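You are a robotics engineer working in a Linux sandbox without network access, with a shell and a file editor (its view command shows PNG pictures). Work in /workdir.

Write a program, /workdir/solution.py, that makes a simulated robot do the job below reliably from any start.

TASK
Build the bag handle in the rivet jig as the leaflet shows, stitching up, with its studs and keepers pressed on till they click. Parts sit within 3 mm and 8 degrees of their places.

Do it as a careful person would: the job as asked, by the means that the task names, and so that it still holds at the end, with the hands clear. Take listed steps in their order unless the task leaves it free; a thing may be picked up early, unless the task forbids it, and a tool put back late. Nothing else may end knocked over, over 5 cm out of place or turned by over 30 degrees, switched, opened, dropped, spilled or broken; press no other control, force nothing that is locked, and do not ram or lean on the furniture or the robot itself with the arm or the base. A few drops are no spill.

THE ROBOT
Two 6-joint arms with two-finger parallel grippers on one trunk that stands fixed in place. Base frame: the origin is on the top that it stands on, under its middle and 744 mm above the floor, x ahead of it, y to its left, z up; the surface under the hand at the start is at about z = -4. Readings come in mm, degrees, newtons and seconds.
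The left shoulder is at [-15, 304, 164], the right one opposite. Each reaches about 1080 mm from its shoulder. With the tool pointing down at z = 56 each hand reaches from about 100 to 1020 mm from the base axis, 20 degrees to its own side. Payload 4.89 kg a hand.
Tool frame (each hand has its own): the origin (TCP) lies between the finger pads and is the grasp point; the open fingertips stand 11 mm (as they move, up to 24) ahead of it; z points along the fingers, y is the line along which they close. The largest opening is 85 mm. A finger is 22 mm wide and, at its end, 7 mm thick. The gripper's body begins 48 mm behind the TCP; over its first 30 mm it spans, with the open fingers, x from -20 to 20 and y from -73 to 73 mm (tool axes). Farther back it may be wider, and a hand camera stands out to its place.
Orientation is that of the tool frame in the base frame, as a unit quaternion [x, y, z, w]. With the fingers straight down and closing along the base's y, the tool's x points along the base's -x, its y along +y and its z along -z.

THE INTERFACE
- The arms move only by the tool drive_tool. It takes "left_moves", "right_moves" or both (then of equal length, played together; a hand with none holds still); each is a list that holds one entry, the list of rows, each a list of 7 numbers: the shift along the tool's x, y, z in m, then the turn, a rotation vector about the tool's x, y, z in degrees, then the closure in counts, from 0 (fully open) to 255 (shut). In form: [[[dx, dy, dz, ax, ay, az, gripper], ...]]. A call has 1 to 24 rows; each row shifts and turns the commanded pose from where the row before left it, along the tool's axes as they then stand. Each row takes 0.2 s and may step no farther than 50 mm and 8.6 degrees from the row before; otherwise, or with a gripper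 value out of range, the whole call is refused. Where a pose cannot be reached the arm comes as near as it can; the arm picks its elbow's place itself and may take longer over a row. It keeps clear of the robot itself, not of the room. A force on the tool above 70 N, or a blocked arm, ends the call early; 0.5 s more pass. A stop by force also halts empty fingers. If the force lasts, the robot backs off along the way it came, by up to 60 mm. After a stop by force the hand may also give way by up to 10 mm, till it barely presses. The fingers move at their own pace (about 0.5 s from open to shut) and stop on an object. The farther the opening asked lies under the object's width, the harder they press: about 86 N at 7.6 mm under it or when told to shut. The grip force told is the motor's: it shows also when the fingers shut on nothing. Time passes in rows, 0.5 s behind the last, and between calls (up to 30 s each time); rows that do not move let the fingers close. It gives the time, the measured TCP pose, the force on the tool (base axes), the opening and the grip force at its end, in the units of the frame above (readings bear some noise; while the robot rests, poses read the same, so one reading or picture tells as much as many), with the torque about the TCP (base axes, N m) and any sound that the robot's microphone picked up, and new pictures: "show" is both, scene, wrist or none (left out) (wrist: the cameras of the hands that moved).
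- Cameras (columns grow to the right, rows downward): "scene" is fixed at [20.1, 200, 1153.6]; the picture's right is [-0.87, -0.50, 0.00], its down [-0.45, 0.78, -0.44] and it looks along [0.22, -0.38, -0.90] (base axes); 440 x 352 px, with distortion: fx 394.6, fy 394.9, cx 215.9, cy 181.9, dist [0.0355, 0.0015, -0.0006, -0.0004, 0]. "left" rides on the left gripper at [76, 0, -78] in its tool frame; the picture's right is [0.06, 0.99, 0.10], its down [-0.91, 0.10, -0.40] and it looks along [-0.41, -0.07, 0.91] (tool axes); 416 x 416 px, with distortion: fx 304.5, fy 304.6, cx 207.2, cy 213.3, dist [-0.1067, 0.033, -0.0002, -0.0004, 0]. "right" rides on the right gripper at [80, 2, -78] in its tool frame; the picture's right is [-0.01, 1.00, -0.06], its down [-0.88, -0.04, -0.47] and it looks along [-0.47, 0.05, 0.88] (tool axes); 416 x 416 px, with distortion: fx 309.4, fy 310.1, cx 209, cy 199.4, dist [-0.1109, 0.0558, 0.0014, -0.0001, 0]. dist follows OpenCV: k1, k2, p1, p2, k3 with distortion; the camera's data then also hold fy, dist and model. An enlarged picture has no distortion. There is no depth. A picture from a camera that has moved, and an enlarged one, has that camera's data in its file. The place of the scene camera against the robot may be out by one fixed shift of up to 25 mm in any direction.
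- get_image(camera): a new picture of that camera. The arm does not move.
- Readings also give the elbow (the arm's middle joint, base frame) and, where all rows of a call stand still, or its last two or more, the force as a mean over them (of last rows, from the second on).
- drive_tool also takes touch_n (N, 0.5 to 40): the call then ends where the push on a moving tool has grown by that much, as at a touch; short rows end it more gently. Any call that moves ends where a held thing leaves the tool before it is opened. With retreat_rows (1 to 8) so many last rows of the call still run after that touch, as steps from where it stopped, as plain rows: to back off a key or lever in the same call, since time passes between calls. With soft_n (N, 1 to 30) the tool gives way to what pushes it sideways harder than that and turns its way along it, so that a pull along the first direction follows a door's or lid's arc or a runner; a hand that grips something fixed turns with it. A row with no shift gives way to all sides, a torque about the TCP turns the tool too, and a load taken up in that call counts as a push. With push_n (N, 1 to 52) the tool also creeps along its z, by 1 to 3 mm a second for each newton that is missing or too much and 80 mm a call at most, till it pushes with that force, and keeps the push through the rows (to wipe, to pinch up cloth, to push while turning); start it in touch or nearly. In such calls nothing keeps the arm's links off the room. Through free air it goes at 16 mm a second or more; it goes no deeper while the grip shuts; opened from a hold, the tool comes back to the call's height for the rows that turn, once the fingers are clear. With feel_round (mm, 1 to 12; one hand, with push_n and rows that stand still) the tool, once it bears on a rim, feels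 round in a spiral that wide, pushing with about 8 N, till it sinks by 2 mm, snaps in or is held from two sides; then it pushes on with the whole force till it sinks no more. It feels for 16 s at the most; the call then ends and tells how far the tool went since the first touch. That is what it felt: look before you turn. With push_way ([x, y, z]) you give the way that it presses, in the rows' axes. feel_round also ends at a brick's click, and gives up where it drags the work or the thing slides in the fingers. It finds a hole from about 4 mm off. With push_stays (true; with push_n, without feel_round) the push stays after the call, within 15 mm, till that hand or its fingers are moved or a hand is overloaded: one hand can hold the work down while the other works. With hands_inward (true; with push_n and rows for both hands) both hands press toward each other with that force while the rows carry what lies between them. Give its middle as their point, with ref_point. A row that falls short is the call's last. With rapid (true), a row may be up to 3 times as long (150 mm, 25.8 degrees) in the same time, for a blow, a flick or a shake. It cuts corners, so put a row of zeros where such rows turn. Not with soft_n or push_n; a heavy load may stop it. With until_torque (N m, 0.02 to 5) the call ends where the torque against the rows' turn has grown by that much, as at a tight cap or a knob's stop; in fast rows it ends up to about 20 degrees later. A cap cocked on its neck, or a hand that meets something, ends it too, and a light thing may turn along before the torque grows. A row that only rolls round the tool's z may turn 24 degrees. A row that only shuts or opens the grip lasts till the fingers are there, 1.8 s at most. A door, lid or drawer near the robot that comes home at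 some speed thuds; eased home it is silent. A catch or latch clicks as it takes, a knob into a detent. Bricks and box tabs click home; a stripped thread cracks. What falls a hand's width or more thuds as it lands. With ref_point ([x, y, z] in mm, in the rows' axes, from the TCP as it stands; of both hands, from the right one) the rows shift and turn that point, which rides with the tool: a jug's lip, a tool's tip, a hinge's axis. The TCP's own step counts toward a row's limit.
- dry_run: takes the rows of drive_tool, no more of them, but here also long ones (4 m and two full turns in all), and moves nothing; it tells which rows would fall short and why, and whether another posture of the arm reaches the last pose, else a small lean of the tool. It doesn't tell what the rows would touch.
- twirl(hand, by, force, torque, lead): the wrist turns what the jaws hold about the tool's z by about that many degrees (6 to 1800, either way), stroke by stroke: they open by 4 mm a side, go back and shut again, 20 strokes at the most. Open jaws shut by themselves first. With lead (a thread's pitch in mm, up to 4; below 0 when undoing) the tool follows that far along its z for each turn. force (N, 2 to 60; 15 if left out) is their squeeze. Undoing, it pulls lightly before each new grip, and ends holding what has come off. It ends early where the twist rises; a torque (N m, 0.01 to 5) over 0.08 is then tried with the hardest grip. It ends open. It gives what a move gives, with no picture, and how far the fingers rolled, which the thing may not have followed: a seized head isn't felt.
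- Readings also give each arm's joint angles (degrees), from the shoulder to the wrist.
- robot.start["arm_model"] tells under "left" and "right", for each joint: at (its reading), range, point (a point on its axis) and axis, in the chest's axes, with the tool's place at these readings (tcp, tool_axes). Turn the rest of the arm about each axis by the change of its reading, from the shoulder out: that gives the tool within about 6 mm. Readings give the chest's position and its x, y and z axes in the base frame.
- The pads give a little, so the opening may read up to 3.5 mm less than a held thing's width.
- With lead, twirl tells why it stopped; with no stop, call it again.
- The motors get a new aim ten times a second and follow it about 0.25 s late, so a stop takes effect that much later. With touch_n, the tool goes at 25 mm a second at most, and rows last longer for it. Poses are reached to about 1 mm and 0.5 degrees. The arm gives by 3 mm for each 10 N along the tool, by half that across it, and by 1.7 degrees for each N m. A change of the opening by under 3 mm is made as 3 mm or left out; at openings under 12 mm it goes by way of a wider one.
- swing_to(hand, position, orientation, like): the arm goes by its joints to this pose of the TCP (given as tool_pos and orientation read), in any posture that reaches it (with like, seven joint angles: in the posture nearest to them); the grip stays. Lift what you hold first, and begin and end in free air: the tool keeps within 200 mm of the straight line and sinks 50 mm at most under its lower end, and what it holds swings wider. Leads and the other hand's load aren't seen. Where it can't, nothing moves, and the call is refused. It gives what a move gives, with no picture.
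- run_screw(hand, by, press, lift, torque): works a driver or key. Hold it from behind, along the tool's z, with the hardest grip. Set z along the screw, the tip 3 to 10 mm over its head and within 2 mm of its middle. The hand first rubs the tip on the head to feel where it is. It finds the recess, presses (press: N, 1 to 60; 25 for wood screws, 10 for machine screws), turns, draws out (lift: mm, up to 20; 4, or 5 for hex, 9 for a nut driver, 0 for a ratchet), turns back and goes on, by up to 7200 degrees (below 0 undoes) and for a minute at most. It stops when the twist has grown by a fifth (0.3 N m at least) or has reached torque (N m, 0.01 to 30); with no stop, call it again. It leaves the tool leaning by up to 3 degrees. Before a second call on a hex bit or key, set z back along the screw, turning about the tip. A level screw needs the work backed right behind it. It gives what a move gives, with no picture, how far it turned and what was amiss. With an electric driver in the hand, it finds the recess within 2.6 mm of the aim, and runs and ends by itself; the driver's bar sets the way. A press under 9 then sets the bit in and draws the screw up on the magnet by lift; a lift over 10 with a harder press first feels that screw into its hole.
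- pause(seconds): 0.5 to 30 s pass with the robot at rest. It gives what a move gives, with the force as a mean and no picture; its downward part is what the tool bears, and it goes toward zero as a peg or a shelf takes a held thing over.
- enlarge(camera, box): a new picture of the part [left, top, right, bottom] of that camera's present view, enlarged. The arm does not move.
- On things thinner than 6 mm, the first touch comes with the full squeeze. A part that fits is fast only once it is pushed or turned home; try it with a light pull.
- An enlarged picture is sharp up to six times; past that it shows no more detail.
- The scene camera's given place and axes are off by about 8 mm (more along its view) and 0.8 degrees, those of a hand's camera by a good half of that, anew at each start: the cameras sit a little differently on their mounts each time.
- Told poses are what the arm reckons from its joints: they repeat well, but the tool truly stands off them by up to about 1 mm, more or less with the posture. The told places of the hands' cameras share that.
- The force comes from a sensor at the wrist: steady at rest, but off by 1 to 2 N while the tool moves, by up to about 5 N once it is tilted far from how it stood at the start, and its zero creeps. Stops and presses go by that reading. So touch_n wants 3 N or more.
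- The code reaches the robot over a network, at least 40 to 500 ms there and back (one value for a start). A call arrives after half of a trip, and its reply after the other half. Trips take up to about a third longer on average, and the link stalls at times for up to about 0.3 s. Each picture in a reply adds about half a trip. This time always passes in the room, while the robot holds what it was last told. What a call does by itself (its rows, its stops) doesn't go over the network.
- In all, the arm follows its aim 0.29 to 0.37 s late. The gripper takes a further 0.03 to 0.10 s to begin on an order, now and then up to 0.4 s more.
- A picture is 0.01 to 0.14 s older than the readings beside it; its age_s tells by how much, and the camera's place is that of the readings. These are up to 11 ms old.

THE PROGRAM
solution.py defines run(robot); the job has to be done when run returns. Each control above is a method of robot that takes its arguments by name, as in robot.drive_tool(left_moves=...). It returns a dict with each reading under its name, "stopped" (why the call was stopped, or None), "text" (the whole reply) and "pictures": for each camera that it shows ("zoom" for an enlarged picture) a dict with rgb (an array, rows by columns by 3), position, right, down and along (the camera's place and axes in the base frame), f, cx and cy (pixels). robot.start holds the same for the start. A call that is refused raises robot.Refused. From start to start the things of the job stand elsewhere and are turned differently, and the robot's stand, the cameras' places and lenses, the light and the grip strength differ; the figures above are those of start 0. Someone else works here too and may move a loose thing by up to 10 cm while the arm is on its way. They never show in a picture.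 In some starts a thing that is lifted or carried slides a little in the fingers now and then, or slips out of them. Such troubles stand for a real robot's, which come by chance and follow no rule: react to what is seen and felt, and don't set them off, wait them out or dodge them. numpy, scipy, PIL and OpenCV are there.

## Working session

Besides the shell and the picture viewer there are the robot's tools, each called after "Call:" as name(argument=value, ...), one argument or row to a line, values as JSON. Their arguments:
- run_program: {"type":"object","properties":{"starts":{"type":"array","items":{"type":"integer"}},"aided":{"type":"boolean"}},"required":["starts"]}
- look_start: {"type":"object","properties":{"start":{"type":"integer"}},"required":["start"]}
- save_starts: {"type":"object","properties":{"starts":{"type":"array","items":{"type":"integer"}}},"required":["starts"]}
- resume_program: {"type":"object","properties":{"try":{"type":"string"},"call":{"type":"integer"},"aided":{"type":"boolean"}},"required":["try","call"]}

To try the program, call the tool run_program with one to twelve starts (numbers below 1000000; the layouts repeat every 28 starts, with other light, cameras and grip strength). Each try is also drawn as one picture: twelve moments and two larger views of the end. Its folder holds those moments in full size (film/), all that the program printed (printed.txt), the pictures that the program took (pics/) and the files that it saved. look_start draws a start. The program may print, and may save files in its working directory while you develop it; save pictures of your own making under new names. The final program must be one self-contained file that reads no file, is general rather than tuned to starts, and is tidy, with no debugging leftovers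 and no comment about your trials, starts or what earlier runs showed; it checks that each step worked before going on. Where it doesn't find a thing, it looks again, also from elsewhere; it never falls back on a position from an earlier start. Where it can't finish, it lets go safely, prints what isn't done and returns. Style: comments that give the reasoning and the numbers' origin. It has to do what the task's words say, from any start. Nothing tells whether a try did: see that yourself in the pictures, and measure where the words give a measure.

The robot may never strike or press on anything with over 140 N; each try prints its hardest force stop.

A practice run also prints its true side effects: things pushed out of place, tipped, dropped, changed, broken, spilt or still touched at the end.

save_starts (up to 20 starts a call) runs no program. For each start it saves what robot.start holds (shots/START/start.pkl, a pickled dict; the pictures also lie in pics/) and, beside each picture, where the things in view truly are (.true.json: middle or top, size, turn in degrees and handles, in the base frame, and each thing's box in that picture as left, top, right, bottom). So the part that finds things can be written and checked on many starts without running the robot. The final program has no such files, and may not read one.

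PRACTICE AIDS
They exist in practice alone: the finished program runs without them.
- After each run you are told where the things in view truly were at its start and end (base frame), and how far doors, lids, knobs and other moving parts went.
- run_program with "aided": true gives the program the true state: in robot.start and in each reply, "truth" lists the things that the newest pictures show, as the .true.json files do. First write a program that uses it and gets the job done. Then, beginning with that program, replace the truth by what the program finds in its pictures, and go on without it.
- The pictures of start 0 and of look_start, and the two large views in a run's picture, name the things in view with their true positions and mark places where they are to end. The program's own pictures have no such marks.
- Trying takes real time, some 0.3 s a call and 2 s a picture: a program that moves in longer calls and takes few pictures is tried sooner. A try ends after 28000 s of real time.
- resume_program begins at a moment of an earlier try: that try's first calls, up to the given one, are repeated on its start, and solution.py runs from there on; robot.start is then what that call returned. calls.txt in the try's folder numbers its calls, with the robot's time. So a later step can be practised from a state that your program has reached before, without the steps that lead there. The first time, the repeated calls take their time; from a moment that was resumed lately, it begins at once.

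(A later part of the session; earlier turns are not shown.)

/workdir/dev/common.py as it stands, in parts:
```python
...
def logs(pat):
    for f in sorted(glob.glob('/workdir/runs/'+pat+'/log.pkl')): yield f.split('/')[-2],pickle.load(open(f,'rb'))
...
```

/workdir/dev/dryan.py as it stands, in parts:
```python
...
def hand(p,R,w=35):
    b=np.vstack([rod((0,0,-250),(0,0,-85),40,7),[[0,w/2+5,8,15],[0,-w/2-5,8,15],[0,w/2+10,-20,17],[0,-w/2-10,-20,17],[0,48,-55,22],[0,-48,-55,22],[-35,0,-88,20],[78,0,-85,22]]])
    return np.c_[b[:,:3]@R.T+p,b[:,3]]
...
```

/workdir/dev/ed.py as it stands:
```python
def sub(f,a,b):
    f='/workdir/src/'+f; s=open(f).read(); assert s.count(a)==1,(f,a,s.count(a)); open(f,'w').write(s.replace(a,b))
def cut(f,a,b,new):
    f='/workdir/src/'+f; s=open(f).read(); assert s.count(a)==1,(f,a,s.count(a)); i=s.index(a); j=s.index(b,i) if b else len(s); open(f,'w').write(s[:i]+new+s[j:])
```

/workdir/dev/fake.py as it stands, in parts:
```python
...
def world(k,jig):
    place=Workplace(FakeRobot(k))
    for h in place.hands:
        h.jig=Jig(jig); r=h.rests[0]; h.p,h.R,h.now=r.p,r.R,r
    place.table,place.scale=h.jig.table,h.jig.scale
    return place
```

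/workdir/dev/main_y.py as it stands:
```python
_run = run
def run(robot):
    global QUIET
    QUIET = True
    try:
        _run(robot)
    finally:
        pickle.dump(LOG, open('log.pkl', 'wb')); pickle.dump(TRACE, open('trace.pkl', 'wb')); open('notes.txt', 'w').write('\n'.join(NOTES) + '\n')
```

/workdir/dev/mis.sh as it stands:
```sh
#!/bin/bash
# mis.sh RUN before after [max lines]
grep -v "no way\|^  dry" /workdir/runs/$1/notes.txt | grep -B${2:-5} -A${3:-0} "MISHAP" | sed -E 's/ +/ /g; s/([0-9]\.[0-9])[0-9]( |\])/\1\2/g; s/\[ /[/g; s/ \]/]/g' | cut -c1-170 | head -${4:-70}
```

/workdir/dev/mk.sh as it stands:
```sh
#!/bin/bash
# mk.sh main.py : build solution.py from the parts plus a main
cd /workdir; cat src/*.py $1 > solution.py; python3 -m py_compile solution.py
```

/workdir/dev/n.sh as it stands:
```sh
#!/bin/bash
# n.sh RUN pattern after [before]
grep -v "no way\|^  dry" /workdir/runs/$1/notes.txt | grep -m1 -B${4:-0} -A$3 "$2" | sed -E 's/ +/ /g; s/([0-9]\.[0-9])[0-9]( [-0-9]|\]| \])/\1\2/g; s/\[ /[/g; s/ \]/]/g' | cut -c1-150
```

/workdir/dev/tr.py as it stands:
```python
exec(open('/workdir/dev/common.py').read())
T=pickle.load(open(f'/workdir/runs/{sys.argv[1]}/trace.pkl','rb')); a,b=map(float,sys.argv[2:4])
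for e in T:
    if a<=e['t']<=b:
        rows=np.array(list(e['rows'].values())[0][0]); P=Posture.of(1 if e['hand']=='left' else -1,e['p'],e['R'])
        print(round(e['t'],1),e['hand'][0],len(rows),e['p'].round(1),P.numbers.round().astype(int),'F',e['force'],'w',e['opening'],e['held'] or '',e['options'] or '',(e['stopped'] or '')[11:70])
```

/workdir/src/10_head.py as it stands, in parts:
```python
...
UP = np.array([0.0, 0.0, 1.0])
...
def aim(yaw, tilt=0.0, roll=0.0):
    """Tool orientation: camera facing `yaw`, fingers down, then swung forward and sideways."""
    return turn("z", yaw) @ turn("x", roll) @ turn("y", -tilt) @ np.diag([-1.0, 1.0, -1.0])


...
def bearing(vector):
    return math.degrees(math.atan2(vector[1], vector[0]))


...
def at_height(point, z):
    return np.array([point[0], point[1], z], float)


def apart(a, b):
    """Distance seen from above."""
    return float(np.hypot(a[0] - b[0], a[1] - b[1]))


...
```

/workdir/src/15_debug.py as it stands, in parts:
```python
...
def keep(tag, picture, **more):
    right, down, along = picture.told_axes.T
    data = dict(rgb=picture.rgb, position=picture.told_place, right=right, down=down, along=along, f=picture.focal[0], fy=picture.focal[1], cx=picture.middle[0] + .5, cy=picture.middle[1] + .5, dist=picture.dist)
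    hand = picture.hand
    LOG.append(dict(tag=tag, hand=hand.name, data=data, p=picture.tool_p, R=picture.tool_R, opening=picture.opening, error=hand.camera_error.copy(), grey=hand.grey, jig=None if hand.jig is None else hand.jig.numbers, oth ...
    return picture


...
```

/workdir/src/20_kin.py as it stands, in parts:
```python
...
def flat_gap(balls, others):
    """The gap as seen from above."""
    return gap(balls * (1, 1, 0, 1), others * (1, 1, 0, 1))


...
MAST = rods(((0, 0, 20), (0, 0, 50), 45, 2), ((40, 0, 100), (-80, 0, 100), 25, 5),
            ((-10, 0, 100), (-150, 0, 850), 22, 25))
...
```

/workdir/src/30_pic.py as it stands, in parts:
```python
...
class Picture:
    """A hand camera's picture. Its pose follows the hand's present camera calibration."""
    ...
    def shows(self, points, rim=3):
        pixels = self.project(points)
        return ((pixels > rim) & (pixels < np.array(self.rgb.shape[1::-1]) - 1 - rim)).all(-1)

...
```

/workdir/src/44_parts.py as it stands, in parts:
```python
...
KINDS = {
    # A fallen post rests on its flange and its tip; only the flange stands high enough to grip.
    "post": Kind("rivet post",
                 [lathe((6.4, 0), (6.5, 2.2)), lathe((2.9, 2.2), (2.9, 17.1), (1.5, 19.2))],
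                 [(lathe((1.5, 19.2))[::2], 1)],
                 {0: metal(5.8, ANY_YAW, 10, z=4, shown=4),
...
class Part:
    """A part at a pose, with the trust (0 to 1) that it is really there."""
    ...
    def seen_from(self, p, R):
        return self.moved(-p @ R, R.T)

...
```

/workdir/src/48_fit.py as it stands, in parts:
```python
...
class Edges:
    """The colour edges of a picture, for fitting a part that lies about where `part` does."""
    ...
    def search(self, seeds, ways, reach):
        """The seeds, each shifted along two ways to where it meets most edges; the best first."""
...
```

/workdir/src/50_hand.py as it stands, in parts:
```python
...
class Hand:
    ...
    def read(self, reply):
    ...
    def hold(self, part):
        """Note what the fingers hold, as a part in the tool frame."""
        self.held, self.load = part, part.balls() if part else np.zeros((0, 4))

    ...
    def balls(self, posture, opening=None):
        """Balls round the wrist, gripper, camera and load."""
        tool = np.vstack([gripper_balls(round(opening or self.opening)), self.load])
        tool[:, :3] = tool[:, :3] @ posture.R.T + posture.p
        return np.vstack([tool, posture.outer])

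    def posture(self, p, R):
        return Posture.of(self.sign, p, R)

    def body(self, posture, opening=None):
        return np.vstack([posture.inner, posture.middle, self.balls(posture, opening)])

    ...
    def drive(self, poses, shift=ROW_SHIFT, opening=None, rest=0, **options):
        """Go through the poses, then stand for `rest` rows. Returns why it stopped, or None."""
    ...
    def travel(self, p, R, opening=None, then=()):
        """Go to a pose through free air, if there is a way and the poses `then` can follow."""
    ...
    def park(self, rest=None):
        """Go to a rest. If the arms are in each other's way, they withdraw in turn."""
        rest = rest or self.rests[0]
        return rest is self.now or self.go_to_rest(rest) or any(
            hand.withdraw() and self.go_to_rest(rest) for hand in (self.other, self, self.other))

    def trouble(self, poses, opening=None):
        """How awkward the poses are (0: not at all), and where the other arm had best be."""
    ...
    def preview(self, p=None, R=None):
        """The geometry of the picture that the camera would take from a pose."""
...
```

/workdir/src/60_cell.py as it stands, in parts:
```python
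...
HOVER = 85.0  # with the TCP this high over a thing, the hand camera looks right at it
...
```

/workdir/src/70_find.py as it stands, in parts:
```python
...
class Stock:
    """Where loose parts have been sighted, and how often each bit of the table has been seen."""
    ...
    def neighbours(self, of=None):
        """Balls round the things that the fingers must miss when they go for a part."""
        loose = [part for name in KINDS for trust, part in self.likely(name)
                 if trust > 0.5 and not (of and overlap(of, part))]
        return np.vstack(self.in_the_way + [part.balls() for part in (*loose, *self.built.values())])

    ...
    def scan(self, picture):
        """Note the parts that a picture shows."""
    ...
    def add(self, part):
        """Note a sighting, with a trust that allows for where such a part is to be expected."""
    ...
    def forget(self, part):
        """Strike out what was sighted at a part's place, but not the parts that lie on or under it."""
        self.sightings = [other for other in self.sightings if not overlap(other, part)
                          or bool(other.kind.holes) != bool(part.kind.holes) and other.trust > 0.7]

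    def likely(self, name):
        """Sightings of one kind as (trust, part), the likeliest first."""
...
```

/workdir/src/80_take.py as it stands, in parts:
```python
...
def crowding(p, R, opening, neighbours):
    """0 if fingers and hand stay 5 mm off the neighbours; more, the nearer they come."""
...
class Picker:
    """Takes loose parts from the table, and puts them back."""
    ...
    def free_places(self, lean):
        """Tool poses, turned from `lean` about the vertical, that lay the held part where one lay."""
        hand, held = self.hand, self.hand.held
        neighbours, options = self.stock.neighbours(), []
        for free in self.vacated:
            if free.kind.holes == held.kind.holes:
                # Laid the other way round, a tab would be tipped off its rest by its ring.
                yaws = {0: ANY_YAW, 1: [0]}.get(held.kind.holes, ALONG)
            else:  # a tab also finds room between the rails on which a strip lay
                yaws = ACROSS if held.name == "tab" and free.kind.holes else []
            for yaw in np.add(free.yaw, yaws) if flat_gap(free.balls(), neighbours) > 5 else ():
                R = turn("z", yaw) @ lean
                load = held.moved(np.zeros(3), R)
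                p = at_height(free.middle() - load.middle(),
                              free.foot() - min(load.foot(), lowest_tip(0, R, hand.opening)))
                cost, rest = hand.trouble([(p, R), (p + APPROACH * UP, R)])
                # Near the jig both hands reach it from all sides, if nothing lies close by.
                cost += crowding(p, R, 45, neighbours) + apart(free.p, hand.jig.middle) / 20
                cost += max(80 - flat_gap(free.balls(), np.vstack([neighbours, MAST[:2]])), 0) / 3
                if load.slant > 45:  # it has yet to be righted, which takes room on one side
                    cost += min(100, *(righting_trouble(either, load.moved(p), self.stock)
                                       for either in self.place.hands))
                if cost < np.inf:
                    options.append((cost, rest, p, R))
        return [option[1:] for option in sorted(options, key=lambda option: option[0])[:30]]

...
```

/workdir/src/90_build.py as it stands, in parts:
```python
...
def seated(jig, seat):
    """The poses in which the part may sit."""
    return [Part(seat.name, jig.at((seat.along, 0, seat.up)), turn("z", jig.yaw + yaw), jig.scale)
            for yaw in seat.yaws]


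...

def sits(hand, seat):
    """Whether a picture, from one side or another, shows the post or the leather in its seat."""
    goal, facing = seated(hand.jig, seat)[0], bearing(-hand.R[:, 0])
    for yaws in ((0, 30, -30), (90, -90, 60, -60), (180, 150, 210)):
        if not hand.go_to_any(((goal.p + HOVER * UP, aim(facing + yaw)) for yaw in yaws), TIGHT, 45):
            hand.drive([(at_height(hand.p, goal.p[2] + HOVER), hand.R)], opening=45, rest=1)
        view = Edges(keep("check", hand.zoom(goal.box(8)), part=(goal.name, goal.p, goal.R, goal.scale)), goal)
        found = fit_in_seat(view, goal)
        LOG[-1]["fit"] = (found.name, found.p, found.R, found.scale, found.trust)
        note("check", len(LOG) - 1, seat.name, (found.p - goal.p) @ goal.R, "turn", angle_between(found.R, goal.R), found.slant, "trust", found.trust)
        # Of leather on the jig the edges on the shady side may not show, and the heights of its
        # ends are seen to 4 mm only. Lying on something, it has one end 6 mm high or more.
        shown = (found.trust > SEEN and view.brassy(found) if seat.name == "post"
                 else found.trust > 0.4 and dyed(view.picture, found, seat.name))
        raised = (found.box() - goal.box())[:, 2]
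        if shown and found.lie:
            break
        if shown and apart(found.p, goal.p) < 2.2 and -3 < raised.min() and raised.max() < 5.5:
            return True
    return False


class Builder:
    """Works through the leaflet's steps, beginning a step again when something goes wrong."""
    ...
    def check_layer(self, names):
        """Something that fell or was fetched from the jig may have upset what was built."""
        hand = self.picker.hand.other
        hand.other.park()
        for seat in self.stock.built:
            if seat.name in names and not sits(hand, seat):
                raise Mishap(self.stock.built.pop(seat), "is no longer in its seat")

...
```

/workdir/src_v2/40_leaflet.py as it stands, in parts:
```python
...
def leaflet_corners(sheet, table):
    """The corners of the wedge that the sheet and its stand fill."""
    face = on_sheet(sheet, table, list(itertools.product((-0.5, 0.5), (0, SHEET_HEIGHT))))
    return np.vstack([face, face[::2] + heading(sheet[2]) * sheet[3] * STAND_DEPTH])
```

View /workdir/out/a.png

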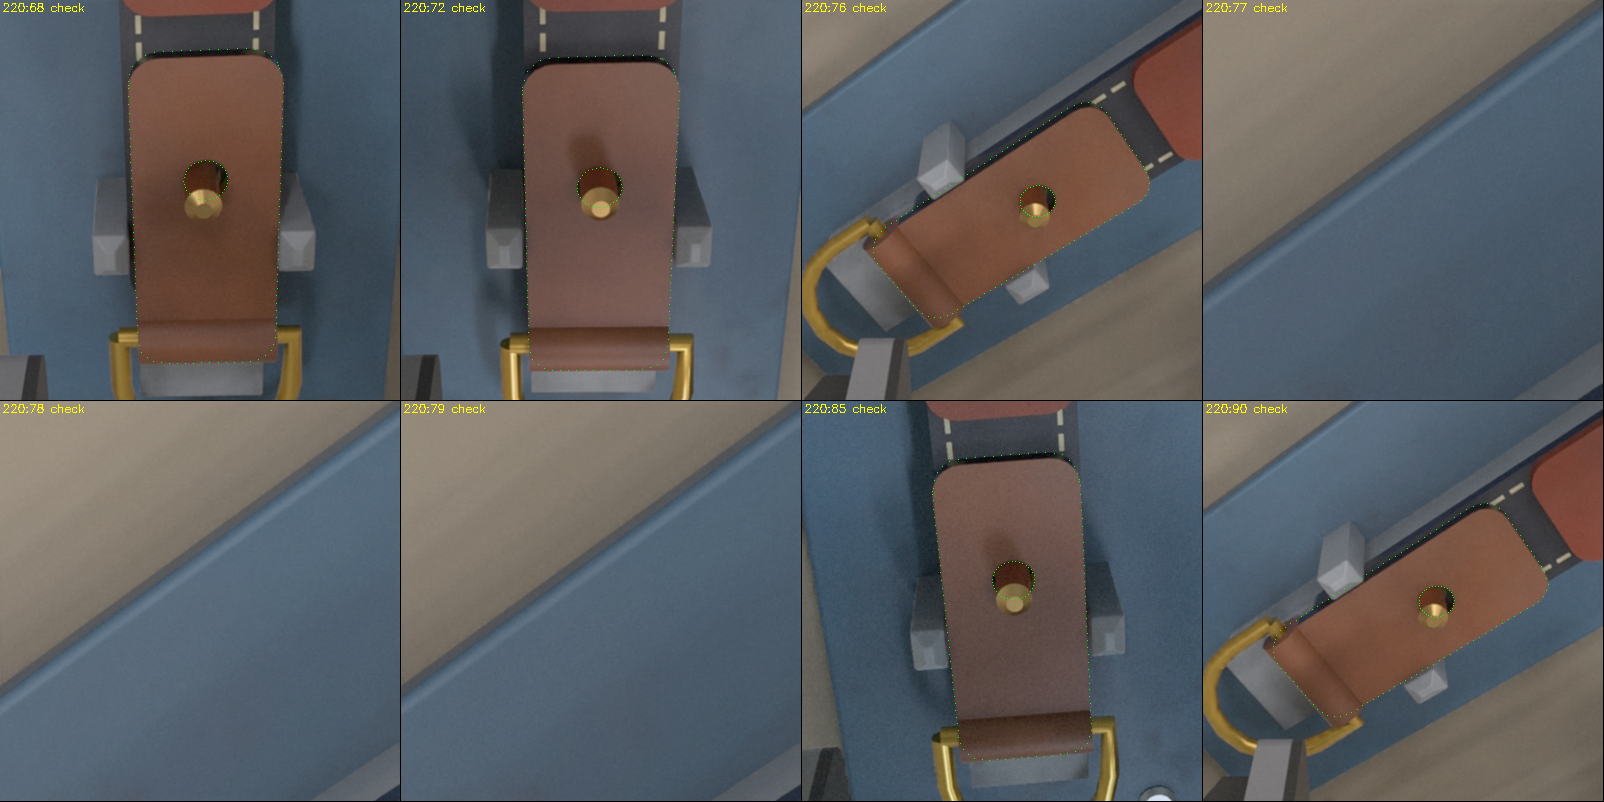

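```bash
cd /workdir && grep -m1 -A14 "^check 76" runs/047_start220/notes.txt | sed -E 's/ +/ /g' | cut -c1-110 | uniq -c;  grep -m1 -A12 "MISHAP the ring tab" runs/047_start220/notes.txt | sed -E 's/ +/ /g' | cut -c1-110 | uniq -c; python3 dev/tr.py 047_start220 583 625 | cut -c1-130 | head; cat dev/fake.py | head -40
```

```text
      1 check 76 tab [-1.59 0.6 -0.29] turn 0.34 0.33 trust 0.72
      1 check 77 tab [0. 0. 0.] turn 0.0 0.0 trust 0.0
      1 check 78 tab [0. 0. 0.] turn 0.0 0.0 trust 0.0
      1 check 79 tab [0. 0. 0.] turn 0.0 0.0 trust 0.0
      1 MISHAP the ring tab is no longer in its seat [388.6 424.3 334.5] 585.1
      1  >> 622.5 stopped in row 5 (left hand): touch
      1 set down beige [389.2 426.17 16.1 ] 0.22 622.5
      1 view 80 left [167.41 249.17 202.89] 1033 t 641.0
      1 view 81 left [257.13 86.24 247.52] 952 t 652.3
      1 hover tab 1.0 [230.58 256.75 24.62] left -8 25 0 (0, 0, 0) t 655.7
      1 inspect 82 tab [229.13 257.55 24.18] [-1.46 0.81 -0.44] yaw 0.41 slant 0.0 trust 0.78 0.78 stray
      1  grip [-0.12 0.15 -0.05] w -0.1 25.1 [ 0.3 0.8 -0.7] [-8.12 -0.08 23.23]
      1 held 83 [-8.36 0.11 23.92] [-0.24 0.13 0.69] [-0.03 -1.24 0.03] trust 0.85 0.85 w 25.9
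      1 carry tab 120.0 yaw 0.21 cost 1.86 1.86
      1 held 84 [-8.63 -0.2 24.29] [-0.26 -0.31 0.38] [-0.02 -0.29 -0.17] trust 0.78 0.78 w 25.9
      1 MISHAP the ring tab is no longer in its seat [388.6 424.3 334.5] 585.1
      1  >> 622.5 stopped in row 5 (left hand): touch
      1 set down beige [389.2 426.17 16.1 ] 0.22 622.5
      1 view 80 left [167.41 249.17 202.89] 1033 t 641.0
      1 view 81 left [257.13 86.24 247.52] 952 t 652.3
      1 hover tab 1.0 [230.58 256.75 24.62] left -8 25 0 (0, 0, 0) t 655.7
      1 inspect 82 tab [229.13 257.55 24.18] [-1.46 0.81 -0.44] yaw 0.41 slant 0.0 trust 0.78 0.78 stray
      1  grip [-0.12 0.15 -0.05] w -0.1 25.1 [ 0.3 0.8 -0.7] [-8.12 -0.08 23.23]
      1 held 83 [-8.36 0.11 23.92] [-0.24 0.13 0.69] [-0.03 -1.24 0.03] trust 0.85 0.85 w 25.9
      1 carry tab 120.0 yaw 0.21 cost 1.86 1.86
      1 held 84 [-8.63 -0.2 24.29] [-0.26 -0.31 0.38] [-0.02 -0.29 -0.17] trust 0.78 0.78 w 25.9
      1 PLACE tab [0.22 0.4 0.25] [ 0.3 0.1 -1.2]
      1 check 85 tab [-0.48 -0.3 0.15] turn 0.29 0.25 trust 0.82
585.1 l 11 [388.6 424.3 334.5] [ 25 300 576   0  90   0] F [-0.3 -0.3 -1.3] w 25.9 beige  
590.2 r 20 [249.9 132.2 107.2] [-58 570 349   0  90  83] F [ 0.9  0.2 -0.1] w 45.1   
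592.8 r 5 [271.3  10.1 109.6] [-48 459 352   0  90  72] F [1.  0.8 0. ] w 45.1   
594.4 r 2 [271.2  10.2 109.5] [-48 459 351   0  90  73] F [ 0.7  0.4 -0.3] w 45.1   
596.1 r 2 [271.2  10.2 109.5] [-48 459 351   0  90  73] F [0.6 0.5 0.1] w 45.1   
597.8 r 2 [271.2  10.2 109.5] [-48 459 351   0  90  73] F [1.3 1.  0.1] w 45.1   
603.8 l 24 [388.9 424.3 262.3] [ 25 301 504   0  90   0] F [ 0.7  0.4 -0.5] w 25.9 beige {'touch_n': 4} 
609.5 l 24 [388.9 425.1 190.4] [ 25 301 432   0  90   0] F [-0.5  0.  -1.6] w 25.9 beige {'touch_n': 4} 
615.2 l 24 [388.9 425.  118.5] [ 25 301 360   0  90   0] F [-0.1 -0.1 -0.8] w 25.9 beige {'touch_n': 4} 
620.8 l 24 [389.4 425.1  46.4] [ 25 301 288   0  90   0] F [ 0.   0.  -1.1] w 25.9 beige {'touch_n': 4} 
exec(open('/workdir/dev/common.py').read())
class FakeRobot:
    def __init__(s,k): s.start=pickle.load(open(f'/workdir/shots/{k}/start.pkl','rb'))
def world(k,jig):
    place=Workplace(FakeRobot(k))
    for h in place.hands:
        h.jig=Jig(jig); r=h.rests[0]; h.p,h.R,h.now=r.p,r.R,r
    place.table,place.scale=h.jig.table,h.jig.scale
    return place
```

```bash
cd /workdir && cat > /tmp/t.py <<'E'
exec(open('/workdir/dev/fake.py').read())
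(s,log),=logs('047_start220')
place=world(0,log[-1]['jig']); st=Stock(place)
sheet=np.array(re.search(r'^leaflet \[(.*?)\]',open('/workdir/runs/047_start220/notes.txt').read(),re.M).group(1).split(),float)
place.leaflet=leaflet_corners(sheet,place.table)
for i,e in enumerate(log[:80]):
    if e['tag']=='survey':
        h=place.left if e['hand']=='left' else place.right
        h.p,h.R,h.opening,h.camera_error,h.grey=e['p'],e['R'],e['opening'],e['error'],e['grey']
        h.other.now=h.other.posture(*e['other']); h.other.now.body=h.other.body(h.other.now)
        st.scan(Picture(h,e['data']))
for n in KINDS:
    print(n,[(round(float(t),2),p.p[:2].round().tolist(),round(p.yaw)) for t,p in st.likely(n) if t>0.45 and p.p[1]>330])
E
python3 /tmp/t.py; grep -n "bumped" runs/047_start220/notes.txt | head -3
```

```text
post []
stud []
keeper []
tab [(0.46, [400.0, 602.0], -149)]
core [(0.89, [334.0, 574.0], 19)]
beige [(0.75, [337.0, 448.0], 12)]
black [(0.78, [334.0, 505.0], 6)]
169:  bumped [ 0.44  0.24 16.76] [-0.3  0.  -0.1]
198:  bumped [0.48 0.8  2.42] [-0.2  0.1  0.4]
206:  bumped [-0.28 -0.12 17.01] [ 1.  -0.4  0.5]
```

```bash
cd /workdir && cat >> /tmp/t.py <<'E'
pk=Picker(place,st)
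for e in log[:75]:
    if e['tag']=='hover' and e['fit'][0] in('beige','black'):
        f=Part(*e['fit']); pk.vacated.append(f); st.forget(f); print(f.name,f.p,f.yaw)
e=log[74]; place.left.hold(Part(*e['fit']).seen_from(e['p'],e['R'])); place.left.opening=25.9
print([flat_gap(f.balls(),st.neighbours()) for f in pk.vacated], len(pk.free_places(place.left.held.R.T)))
print([(p.name,round(float(p.trust),2),p.p[:2].round().tolist()) for p in st.sightings if p.p[1]>330])
E
python3 /tmp/t.py | tail -8; grep -n "view\|MISHAP\|hover" runs/047_start220/notes.txt | sed -n 1,34p | sed -E 's/ +/ /g' | cut -c1-90
```

```text
tab [(0.46, [400.0, 602.0], -149)]
core [(0.89, [334.0, 574.0], 19)]
beige [(0.75, [337.0, 448.0], 12)]
black [(0.78, [334.0, 505.0], 6)]
black [332.37 506.79  13.24] 6.251423658459359
beige [335.88 445.86  13.62] 12.31863770564641
[np.float64(2.120825159699457), np.float64(4.753073769051694)] 0
[('stud', 0.17, [169.0, 502.0]), ('core', 0.89, [334.0, 574.0]), ('tab', 0.91, [400.0, 602.0]), ('tab', 0.9, [265.0, 546.0]), ('post', 0.25, [170.0, 474.0]), ('post', 0.35, [279.0, 580.0]), ('keeper', 0.54, [291.0, 472.0]), ('stud', 0.15, [297.0, 595.0]), ('post', 0.48, [297.0, 595.0]), ('keeper', 0.3, [370.0, 484.0]), ('stud', 0.17, [373.0, 430.0]), ('keeper', 0.32, [407.0, 611.0]), ('stud', 0.15, [444.0, 391.0]), ('post', 0.72, [372.0, 430.0]), ('beige', 0.22, [170.0, 444.0])]
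11:view 23 right [300.27 -12.6 311.47] 895 t 104.9
12:view 24 right [257.46 165.78 298.92] 786 t 113.8
13:view 25 left [484.37 497.99 285.74] 623 t 130.5
14:view 26 left [ 500.3 -282.03 322.3 ] 472 t 139.5
15:view 27 left [ 83.58 164.35 311.69] 369 t 150.8
16:hover post 0.99 [ 437.49 -224.93 -1.9 ] right 0 5.8 4 (100, 0, 0) t 154.7
26:hover post 0.98 [177.9 -17.21 -1.9 ] right 0 5.8 4 (240, 0, 0) t 185.2
36:hover post 0.96 [ 532.7 -207.55 -1.9 ] right 0 5.8 4 (140, 0, 0) t 229.4
46:hover post 0.95 [ 339.99 -374.18 -1.9 ] right 0 5.8 4 (180, 0, 0) t 276.3
49:MISHAP the rivet post was not gripped as planned [ 341.7 -378.4 26.2] 282.2
50:view 41 left [ 337.23 -341.56 142.9 ] 1079 t 299.6
51:view 42 left [ 421.12 -259.12 207.93] 997 t 311.2
55:hover post 1.0 [ 338.69 -375.86 -2.48] right 0 5.8 4 (200, 0, 0) t 322.7
57:hover post 0.98 [ 246.09 -343.23 -1.9 ] left 0 5.8 4 (200, 0, 0) t 337.5
67:hover post 0.93 [ 347.45 -147.55 -1.9 ] left 0 5.8 4 (220, 0, 0) t 374.2
77:hover black 0.81 [333.82 504.97 16.1 ] left 0 25 0 (0, 0, 0) t 409.6
91:hover core 0.87 [330.82 573.97 16.1 ] left 0 25 0 (0, 0, 0) t 462.9
102:hover tab 0.94 [ 255.35 -212.07 16.1 ] right -8 25 0 (0, 0, 0) t 498.8
110:hover tab 0.92 [ 308.89 -167.14 16.1 ] right -8 25 0 (0, 0, 0) t 529.4
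118:hover beige 0.75 [336.82 447.97 16.1 ] left 0 25 0 (0, 0, 0) t 572.1
127:MISHAP the ring tab is no longer in its seat [388.6 424.3 334.5] 585.1
130:view 80 left [167.41 249.17 202.89] 1033 t 641.0
131:view 81 left [257.13 86.24 247.52] 952 t 652.3
132:hover tab 1.0 [230.58 256.75 24.62] left -8 25 0 (0, 0, 0) t 655.7
140:hover beige 1.0 [389.2 426.16 15.52] left 0 25 0 (0, 0, 0) t 685.3
142:hover beige 1.0 [394.69 415.32 -3.24] left -75 25 0 (0, 0, 0) t 689.0
151:MISHAP the ring tab is no longer in its seat [388.8 425.5 334.9] 703.3
154:view 94 left [162.7 220.77 194.36] 1045 t 759.0
155:view 95 left [211.06 269.31 234.76] 985 t 761.5
156:hover tab 1.0 [229.44 256.74 23.94] left -8 25 0 (180, 0, 0) t 766.4
164:hover beige 1.0 [459.62 458.51 14.4 ] left -75 25 0 (0, 0, 0) t 797.4
166:hover beige 1.0 [465.38 444.94 -3.8 ] left -100 25 0 (0, 0, 0) t 800.8
170:MISHAP the beige strip could not be got between the fingers [374.6 394.7 37. ] 806.8
171:view 102 left [343.55 471.88 302.22] 981 t 814.6
```

```bash
cd /workdir && for r in 047_start220 047_start225 047_start226; do dev/n.sh $r "post was not gripped" 5 3 | grep -v ^view | cut -c1-120; done; dev/mis.sh 047_start223 3 0 20 | cut -c1-120
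```

```text
hover post 0.95 [339.9 -374.1 -1.9] right 0 5.8 4 (180, 0, 0) t 276.3
inspect 40 post [338.6 -375.8 -1.8] [-1.3 -1.6 0.09] yaw -0.0 slant 0.0 trust 0.8 0.87 
 grip [0.1 0.29 0.0] w -1.9 0.0 [0.7 0.8 1.3] [3.8 -0.3 28.0]
MISHAP the rivet post was not gripped as planned [341.7 -378.4 26.2] 282.2
hover post 1.0 [338.6 -375.8 -2.4] right 0 5.8 4 (200, 0, 0) t 322.7
inspect 43 post [334.1 -351.1 -2.4] [-4.5 24.7 -0.0] yaw -0.19 slant 0.4 trust 0.0 0.13 stray
hover post 0.98 [246.0 -343.2 -1.9] left 0 5.8 4 (200, 0, 0) t 337.5
hover post 0.97 [279.5 -550.2 -7.4] right 0 5.8 4 (120, 0, 0) t 285.9
inspect 41 post [279.2 -550.9 -7.4] [-0.3 -0.7 -0.] yaw 0.0 slant 0.0 trust 0.8 0.88 
 grip [-0.4 0.53 -0.7] w -2.0 0.0 [0.1 0.2 0.8] [3.2 -0.1 27.2]
MISHAP the rivet post was not gripped as planned [280.8 -553.9 19.8] 291.8
hover post 1.0 [279.2 -550.9 -7.4] right 0 5.8 4 (140, 0, 0) t 309.5
inspect 44 post [275.3 -559.3 -7.4] [-3.8 -8.3 0.] yaw 0.0 slant 0.0 trust 0.0 0.0 stray
hover post 0.97 [192.7 -560.7 -7.4] right 0 5.8 4 (180, -16, 0) t 313.1
hover post 0.94 [160.1 -118.5 0.17] right 0 5.8 4 (220, 0, 0) t 250.3
inspect 42 post [158.8 -118. 0.2] [-1.2 0.56 0.0] yaw 0.0 slant 0.0 trust 0.8 0.89 
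 grip [-0.1 0.12 0.2] w -1.8 0.0 [-0.4 0.7 -0.3] [3.9 -0.2 28.3]
MISHAP the rivet post was not gripped as planned [161.8 -115.3 28.6] 255.9
hover post 1.0 [158.8 -118. -0.3] left 0 5.8 4 (200, 0, 0) t 279.8
inspect 45 post [158.9 -111.6 -0.3] [0.0 6.39 -0.] yaw 0.0 slant 0.0 trust 0.0 0.01 stray
hover post 0.99 [220.4 -56.9 0.1] left 0 5.8 4 (240, 0, 0) t 282.7
inspect 32 post [250.2 -191.2 -2.7] [0.8 -1.7 -0.0] yaw 0.0 slant 0.0 trust 0.9 0.9 
 grip [-0.5 -0.1 0.0] w 0.2 49.9 [-0.1 -0.5 0.7] [3.3 -0.2 27.5]
 >> 189.1 stopped in row 3 (right hand): the held thing left the tool
MISHAP the rivet post slipped out of the fingers [254. -189.9 91.9] 189.1
--
 grip [-0.3 0.5 -0.1] w 0.2 50.4 [0.3 -1.7 -0.5] [4.5 0.1 28.3]
held 57 [3.8 0.2 28.8] [-0.7 0.2 0.5] [0.0 -2.3 -0.] trust 0.4 0.8 w 5.6
 >> 471.1 stopped in row 7 (left hand): the held thing left the tool
MISHAP the rivet post slipped out of the fingers [163.6 -174.4 88.4] 471.1
--
inspect 62 post [193.9 -226.3 3.1] [0.0 -0.6 -0.0] yaw -0.6 slant 103.0 trust 0.8 0.8 stray
 grip [-0.3 -0.1 0.1] w -1.2 52.3 [-0.5 0.4 0.6] [6.4 0.7 19.4]
 >> 542.4 stopped in row 3 (right hand): the held thing left the tool
MISHAP the rivet post slipped out of the fingers [192.9 -226.8 90.2] 542.4
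```

```bash
cd /workdir && cat > /tmp/e.py <<'E'
exec(open('/workdir/dev/ed.py').read())
sub('80_take.py','''            for yaw in np.add(free.yaw, yaws) if flat_gap(free.balls(), neighbours) > 5 else ():
''','''            # Near the jig both hands reach it from all sides, if nothing seems to lie close by.
            room = flat_gap(free.balls(), np.vstack([neighbours, MAST[:2]]))
            drawback = apart(free.p, hand.jig.middle) / 20 + max(80 - room, 0) / 3 + 60 * (room < 5)
            for yaw in np.add(free.yaw, yaws):
''')
sub('80_take.py','''                # Near the jig both hands reach it from all sides, if nothing lies close by.
                cost += crowding(p, R, 45, neighbours) + apart(free.p, hand.jig.middle) / 20
                cost += max(80 - flat_gap(free.balls(), np.vstack([neighbours, MAST[:2]])), 0) / 3
''','''                cost += drawback + crowding(p, R, 45, neighbours)
''')
cut('90_build.py','def sits(hand, seat):','''        view = Edges(keep("check"''','''def look_down(hand, point, yaws):
    """Bring the camera over a point, facing one of the ways. Returns whether it is in view."""
    for yaw in yaws:
        cost, rest = hand.trouble([(point + HOVER * UP, aim(yaw))], 45)
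        if cost < np.inf and hand.other.park(rest) and hand.travel(point + HOVER * UP, aim(yaw), 45):
            return True
    if apart(hand.p, point) < 130:  # the hand that has just let go there sees it from straight above
        hand.drive([(at_height(hand.p, point[2] + HOVER), hand.R)], opening=45, rest=1)
    return apart(hand.p, point) < 130


def sits(hand, seat):
    """Whether pictures show the post or the leather in its seat; None if none could be taken."""
    goal, facing, verdict = seated(hand.jig, seat)[0], bearing(-hand.R[:, 0]), None
    for yaws in ((0, 30, -30), (90, -90, 60, -60), (180, 150, 210)):
        if not look_down(hand, goal.p, np.add(facing, yaws)):
            continue
        verdict = False
''')
sub('90_build.py','''            return True
    return False


class Builder''','''            return True
    return verdict


class Builder''')
sub('90_build.py','''            if seat.name in names and not sits(hand, seat):''','''            if seat.name in names and sits(hand, seat) is False:''')
E
python3 /tmp/e.py; sed -n '/^def look_down/,/^class Builder/p' src/90_build.py | grep -v "note(\|LOG"; grep -n "def shows" -A8 src/30_pic.py
```

```text
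def look_down(hand, point, yaws):
    """Bring the camera over a point, facing one of the ways. Returns whether it is in view."""
    for yaw in yaws:
        cost, rest = hand.trouble([(point + HOVER * UP, aim(yaw))], 45)
        if cost < np.inf and hand.other.park(rest) and hand.travel(point + HOVER * UP, aim(yaw), 45):
            return True
    if apart(hand.p, point) < 130:  # the hand that has just let go there sees it from straight above
        hand.drive([(at_height(hand.p, point[2] + HOVER), hand.R)], opening=45, rest=1)
    return apart(hand.p, point) < 130


def sits(hand, seat):
    """Whether pictures show the post or the leather in its seat; None if none could be taken."""
    goal, facing, verdict = seated(hand.jig, seat)[0], bearing(-hand.R[:, 0]), None
    for yaws in ((0, 30, -30), (90, -90, 60, -60), (180, 150, 210)):
        if not look_down(hand, goal.p, np.add(facing, yaws)):
            continue
        verdict = False
        view = Edges(keep("check", hand.zoom(goal.box(8)), part=(goal.name, goal.p, goal.R, goal.scale)), goal)
        found = fit_in_seat(view, goal)
        # Of leather on the jig the edges on the shady side may not show, and the heights of its
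        # ends are seen to 4 mm only. Lying on something, it has one end 6 mm high or more.
        shown = (found.trust > SEEN and view.brassy(found) if seat.name == "post"
                 else found.trust > 0.4 and dyed(view.picture, found, seat.name))
        raised = (found.box() - goal.box())[:, 2]
        if shown and found.lie:
            break
        if shown and apart(found.p, goal.p) < 2.2 and -3 < raised.min() and raised.max() < 5.5:
            return True
    return verdict


class Builder:
60:    def shows(self, points, rim=3):
61-        pixels = self.project(points)
62-        return ((pixels > rim) & (pixels < np.array(self.rgb.shape[1::-1]) - 1 - rim)).all(-1)
63-
64-    def colour(self, points):
65-        """The median colour of those points that are in view; black if there are none."""
66-        pixels = self.project(points)
67-        seen = self.shows(points) & (self.sample(np.float32(self.fingers()), pixels) == 0)
68-        return np.median(self.sample(colours(self.rgb), pixels[seen]), 0) if seen.any() else np.zeros(3)
```

```bash
cd /workdir && cat > /tmp/e.py <<'E'
exec(open('/workdir/dev/ed.py').read())
cut('90_build.py','''    if apart(hand.p, point) < 130:  # the hand''','''def sits(''','''    # A hand that has just let go there may see it without turning.
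    hand.drive([(at_height(hand.p, max(point[2] + HOVER, hand.p[2])), hand.R)], opening=45, rest=1)
    return apart(hand.p, point) < 130 and hand.preview().shows(point, 40)


''')
sub('90_build.py','''        if shown and apart(found.p, goal.p) < 2.2 and -3 < raised.min() and raised.max() < 5.5:
''','''        if shown and apart(found.p, goal.p) < (2.2 if seat.name == "post" else 3) \\
                and -3 < raised.min() and raised.max() < 5.5:
''')
E
python3 /tmp/e.py; dev/mk.sh dev/main_y.py
```

```text
(no output)
```

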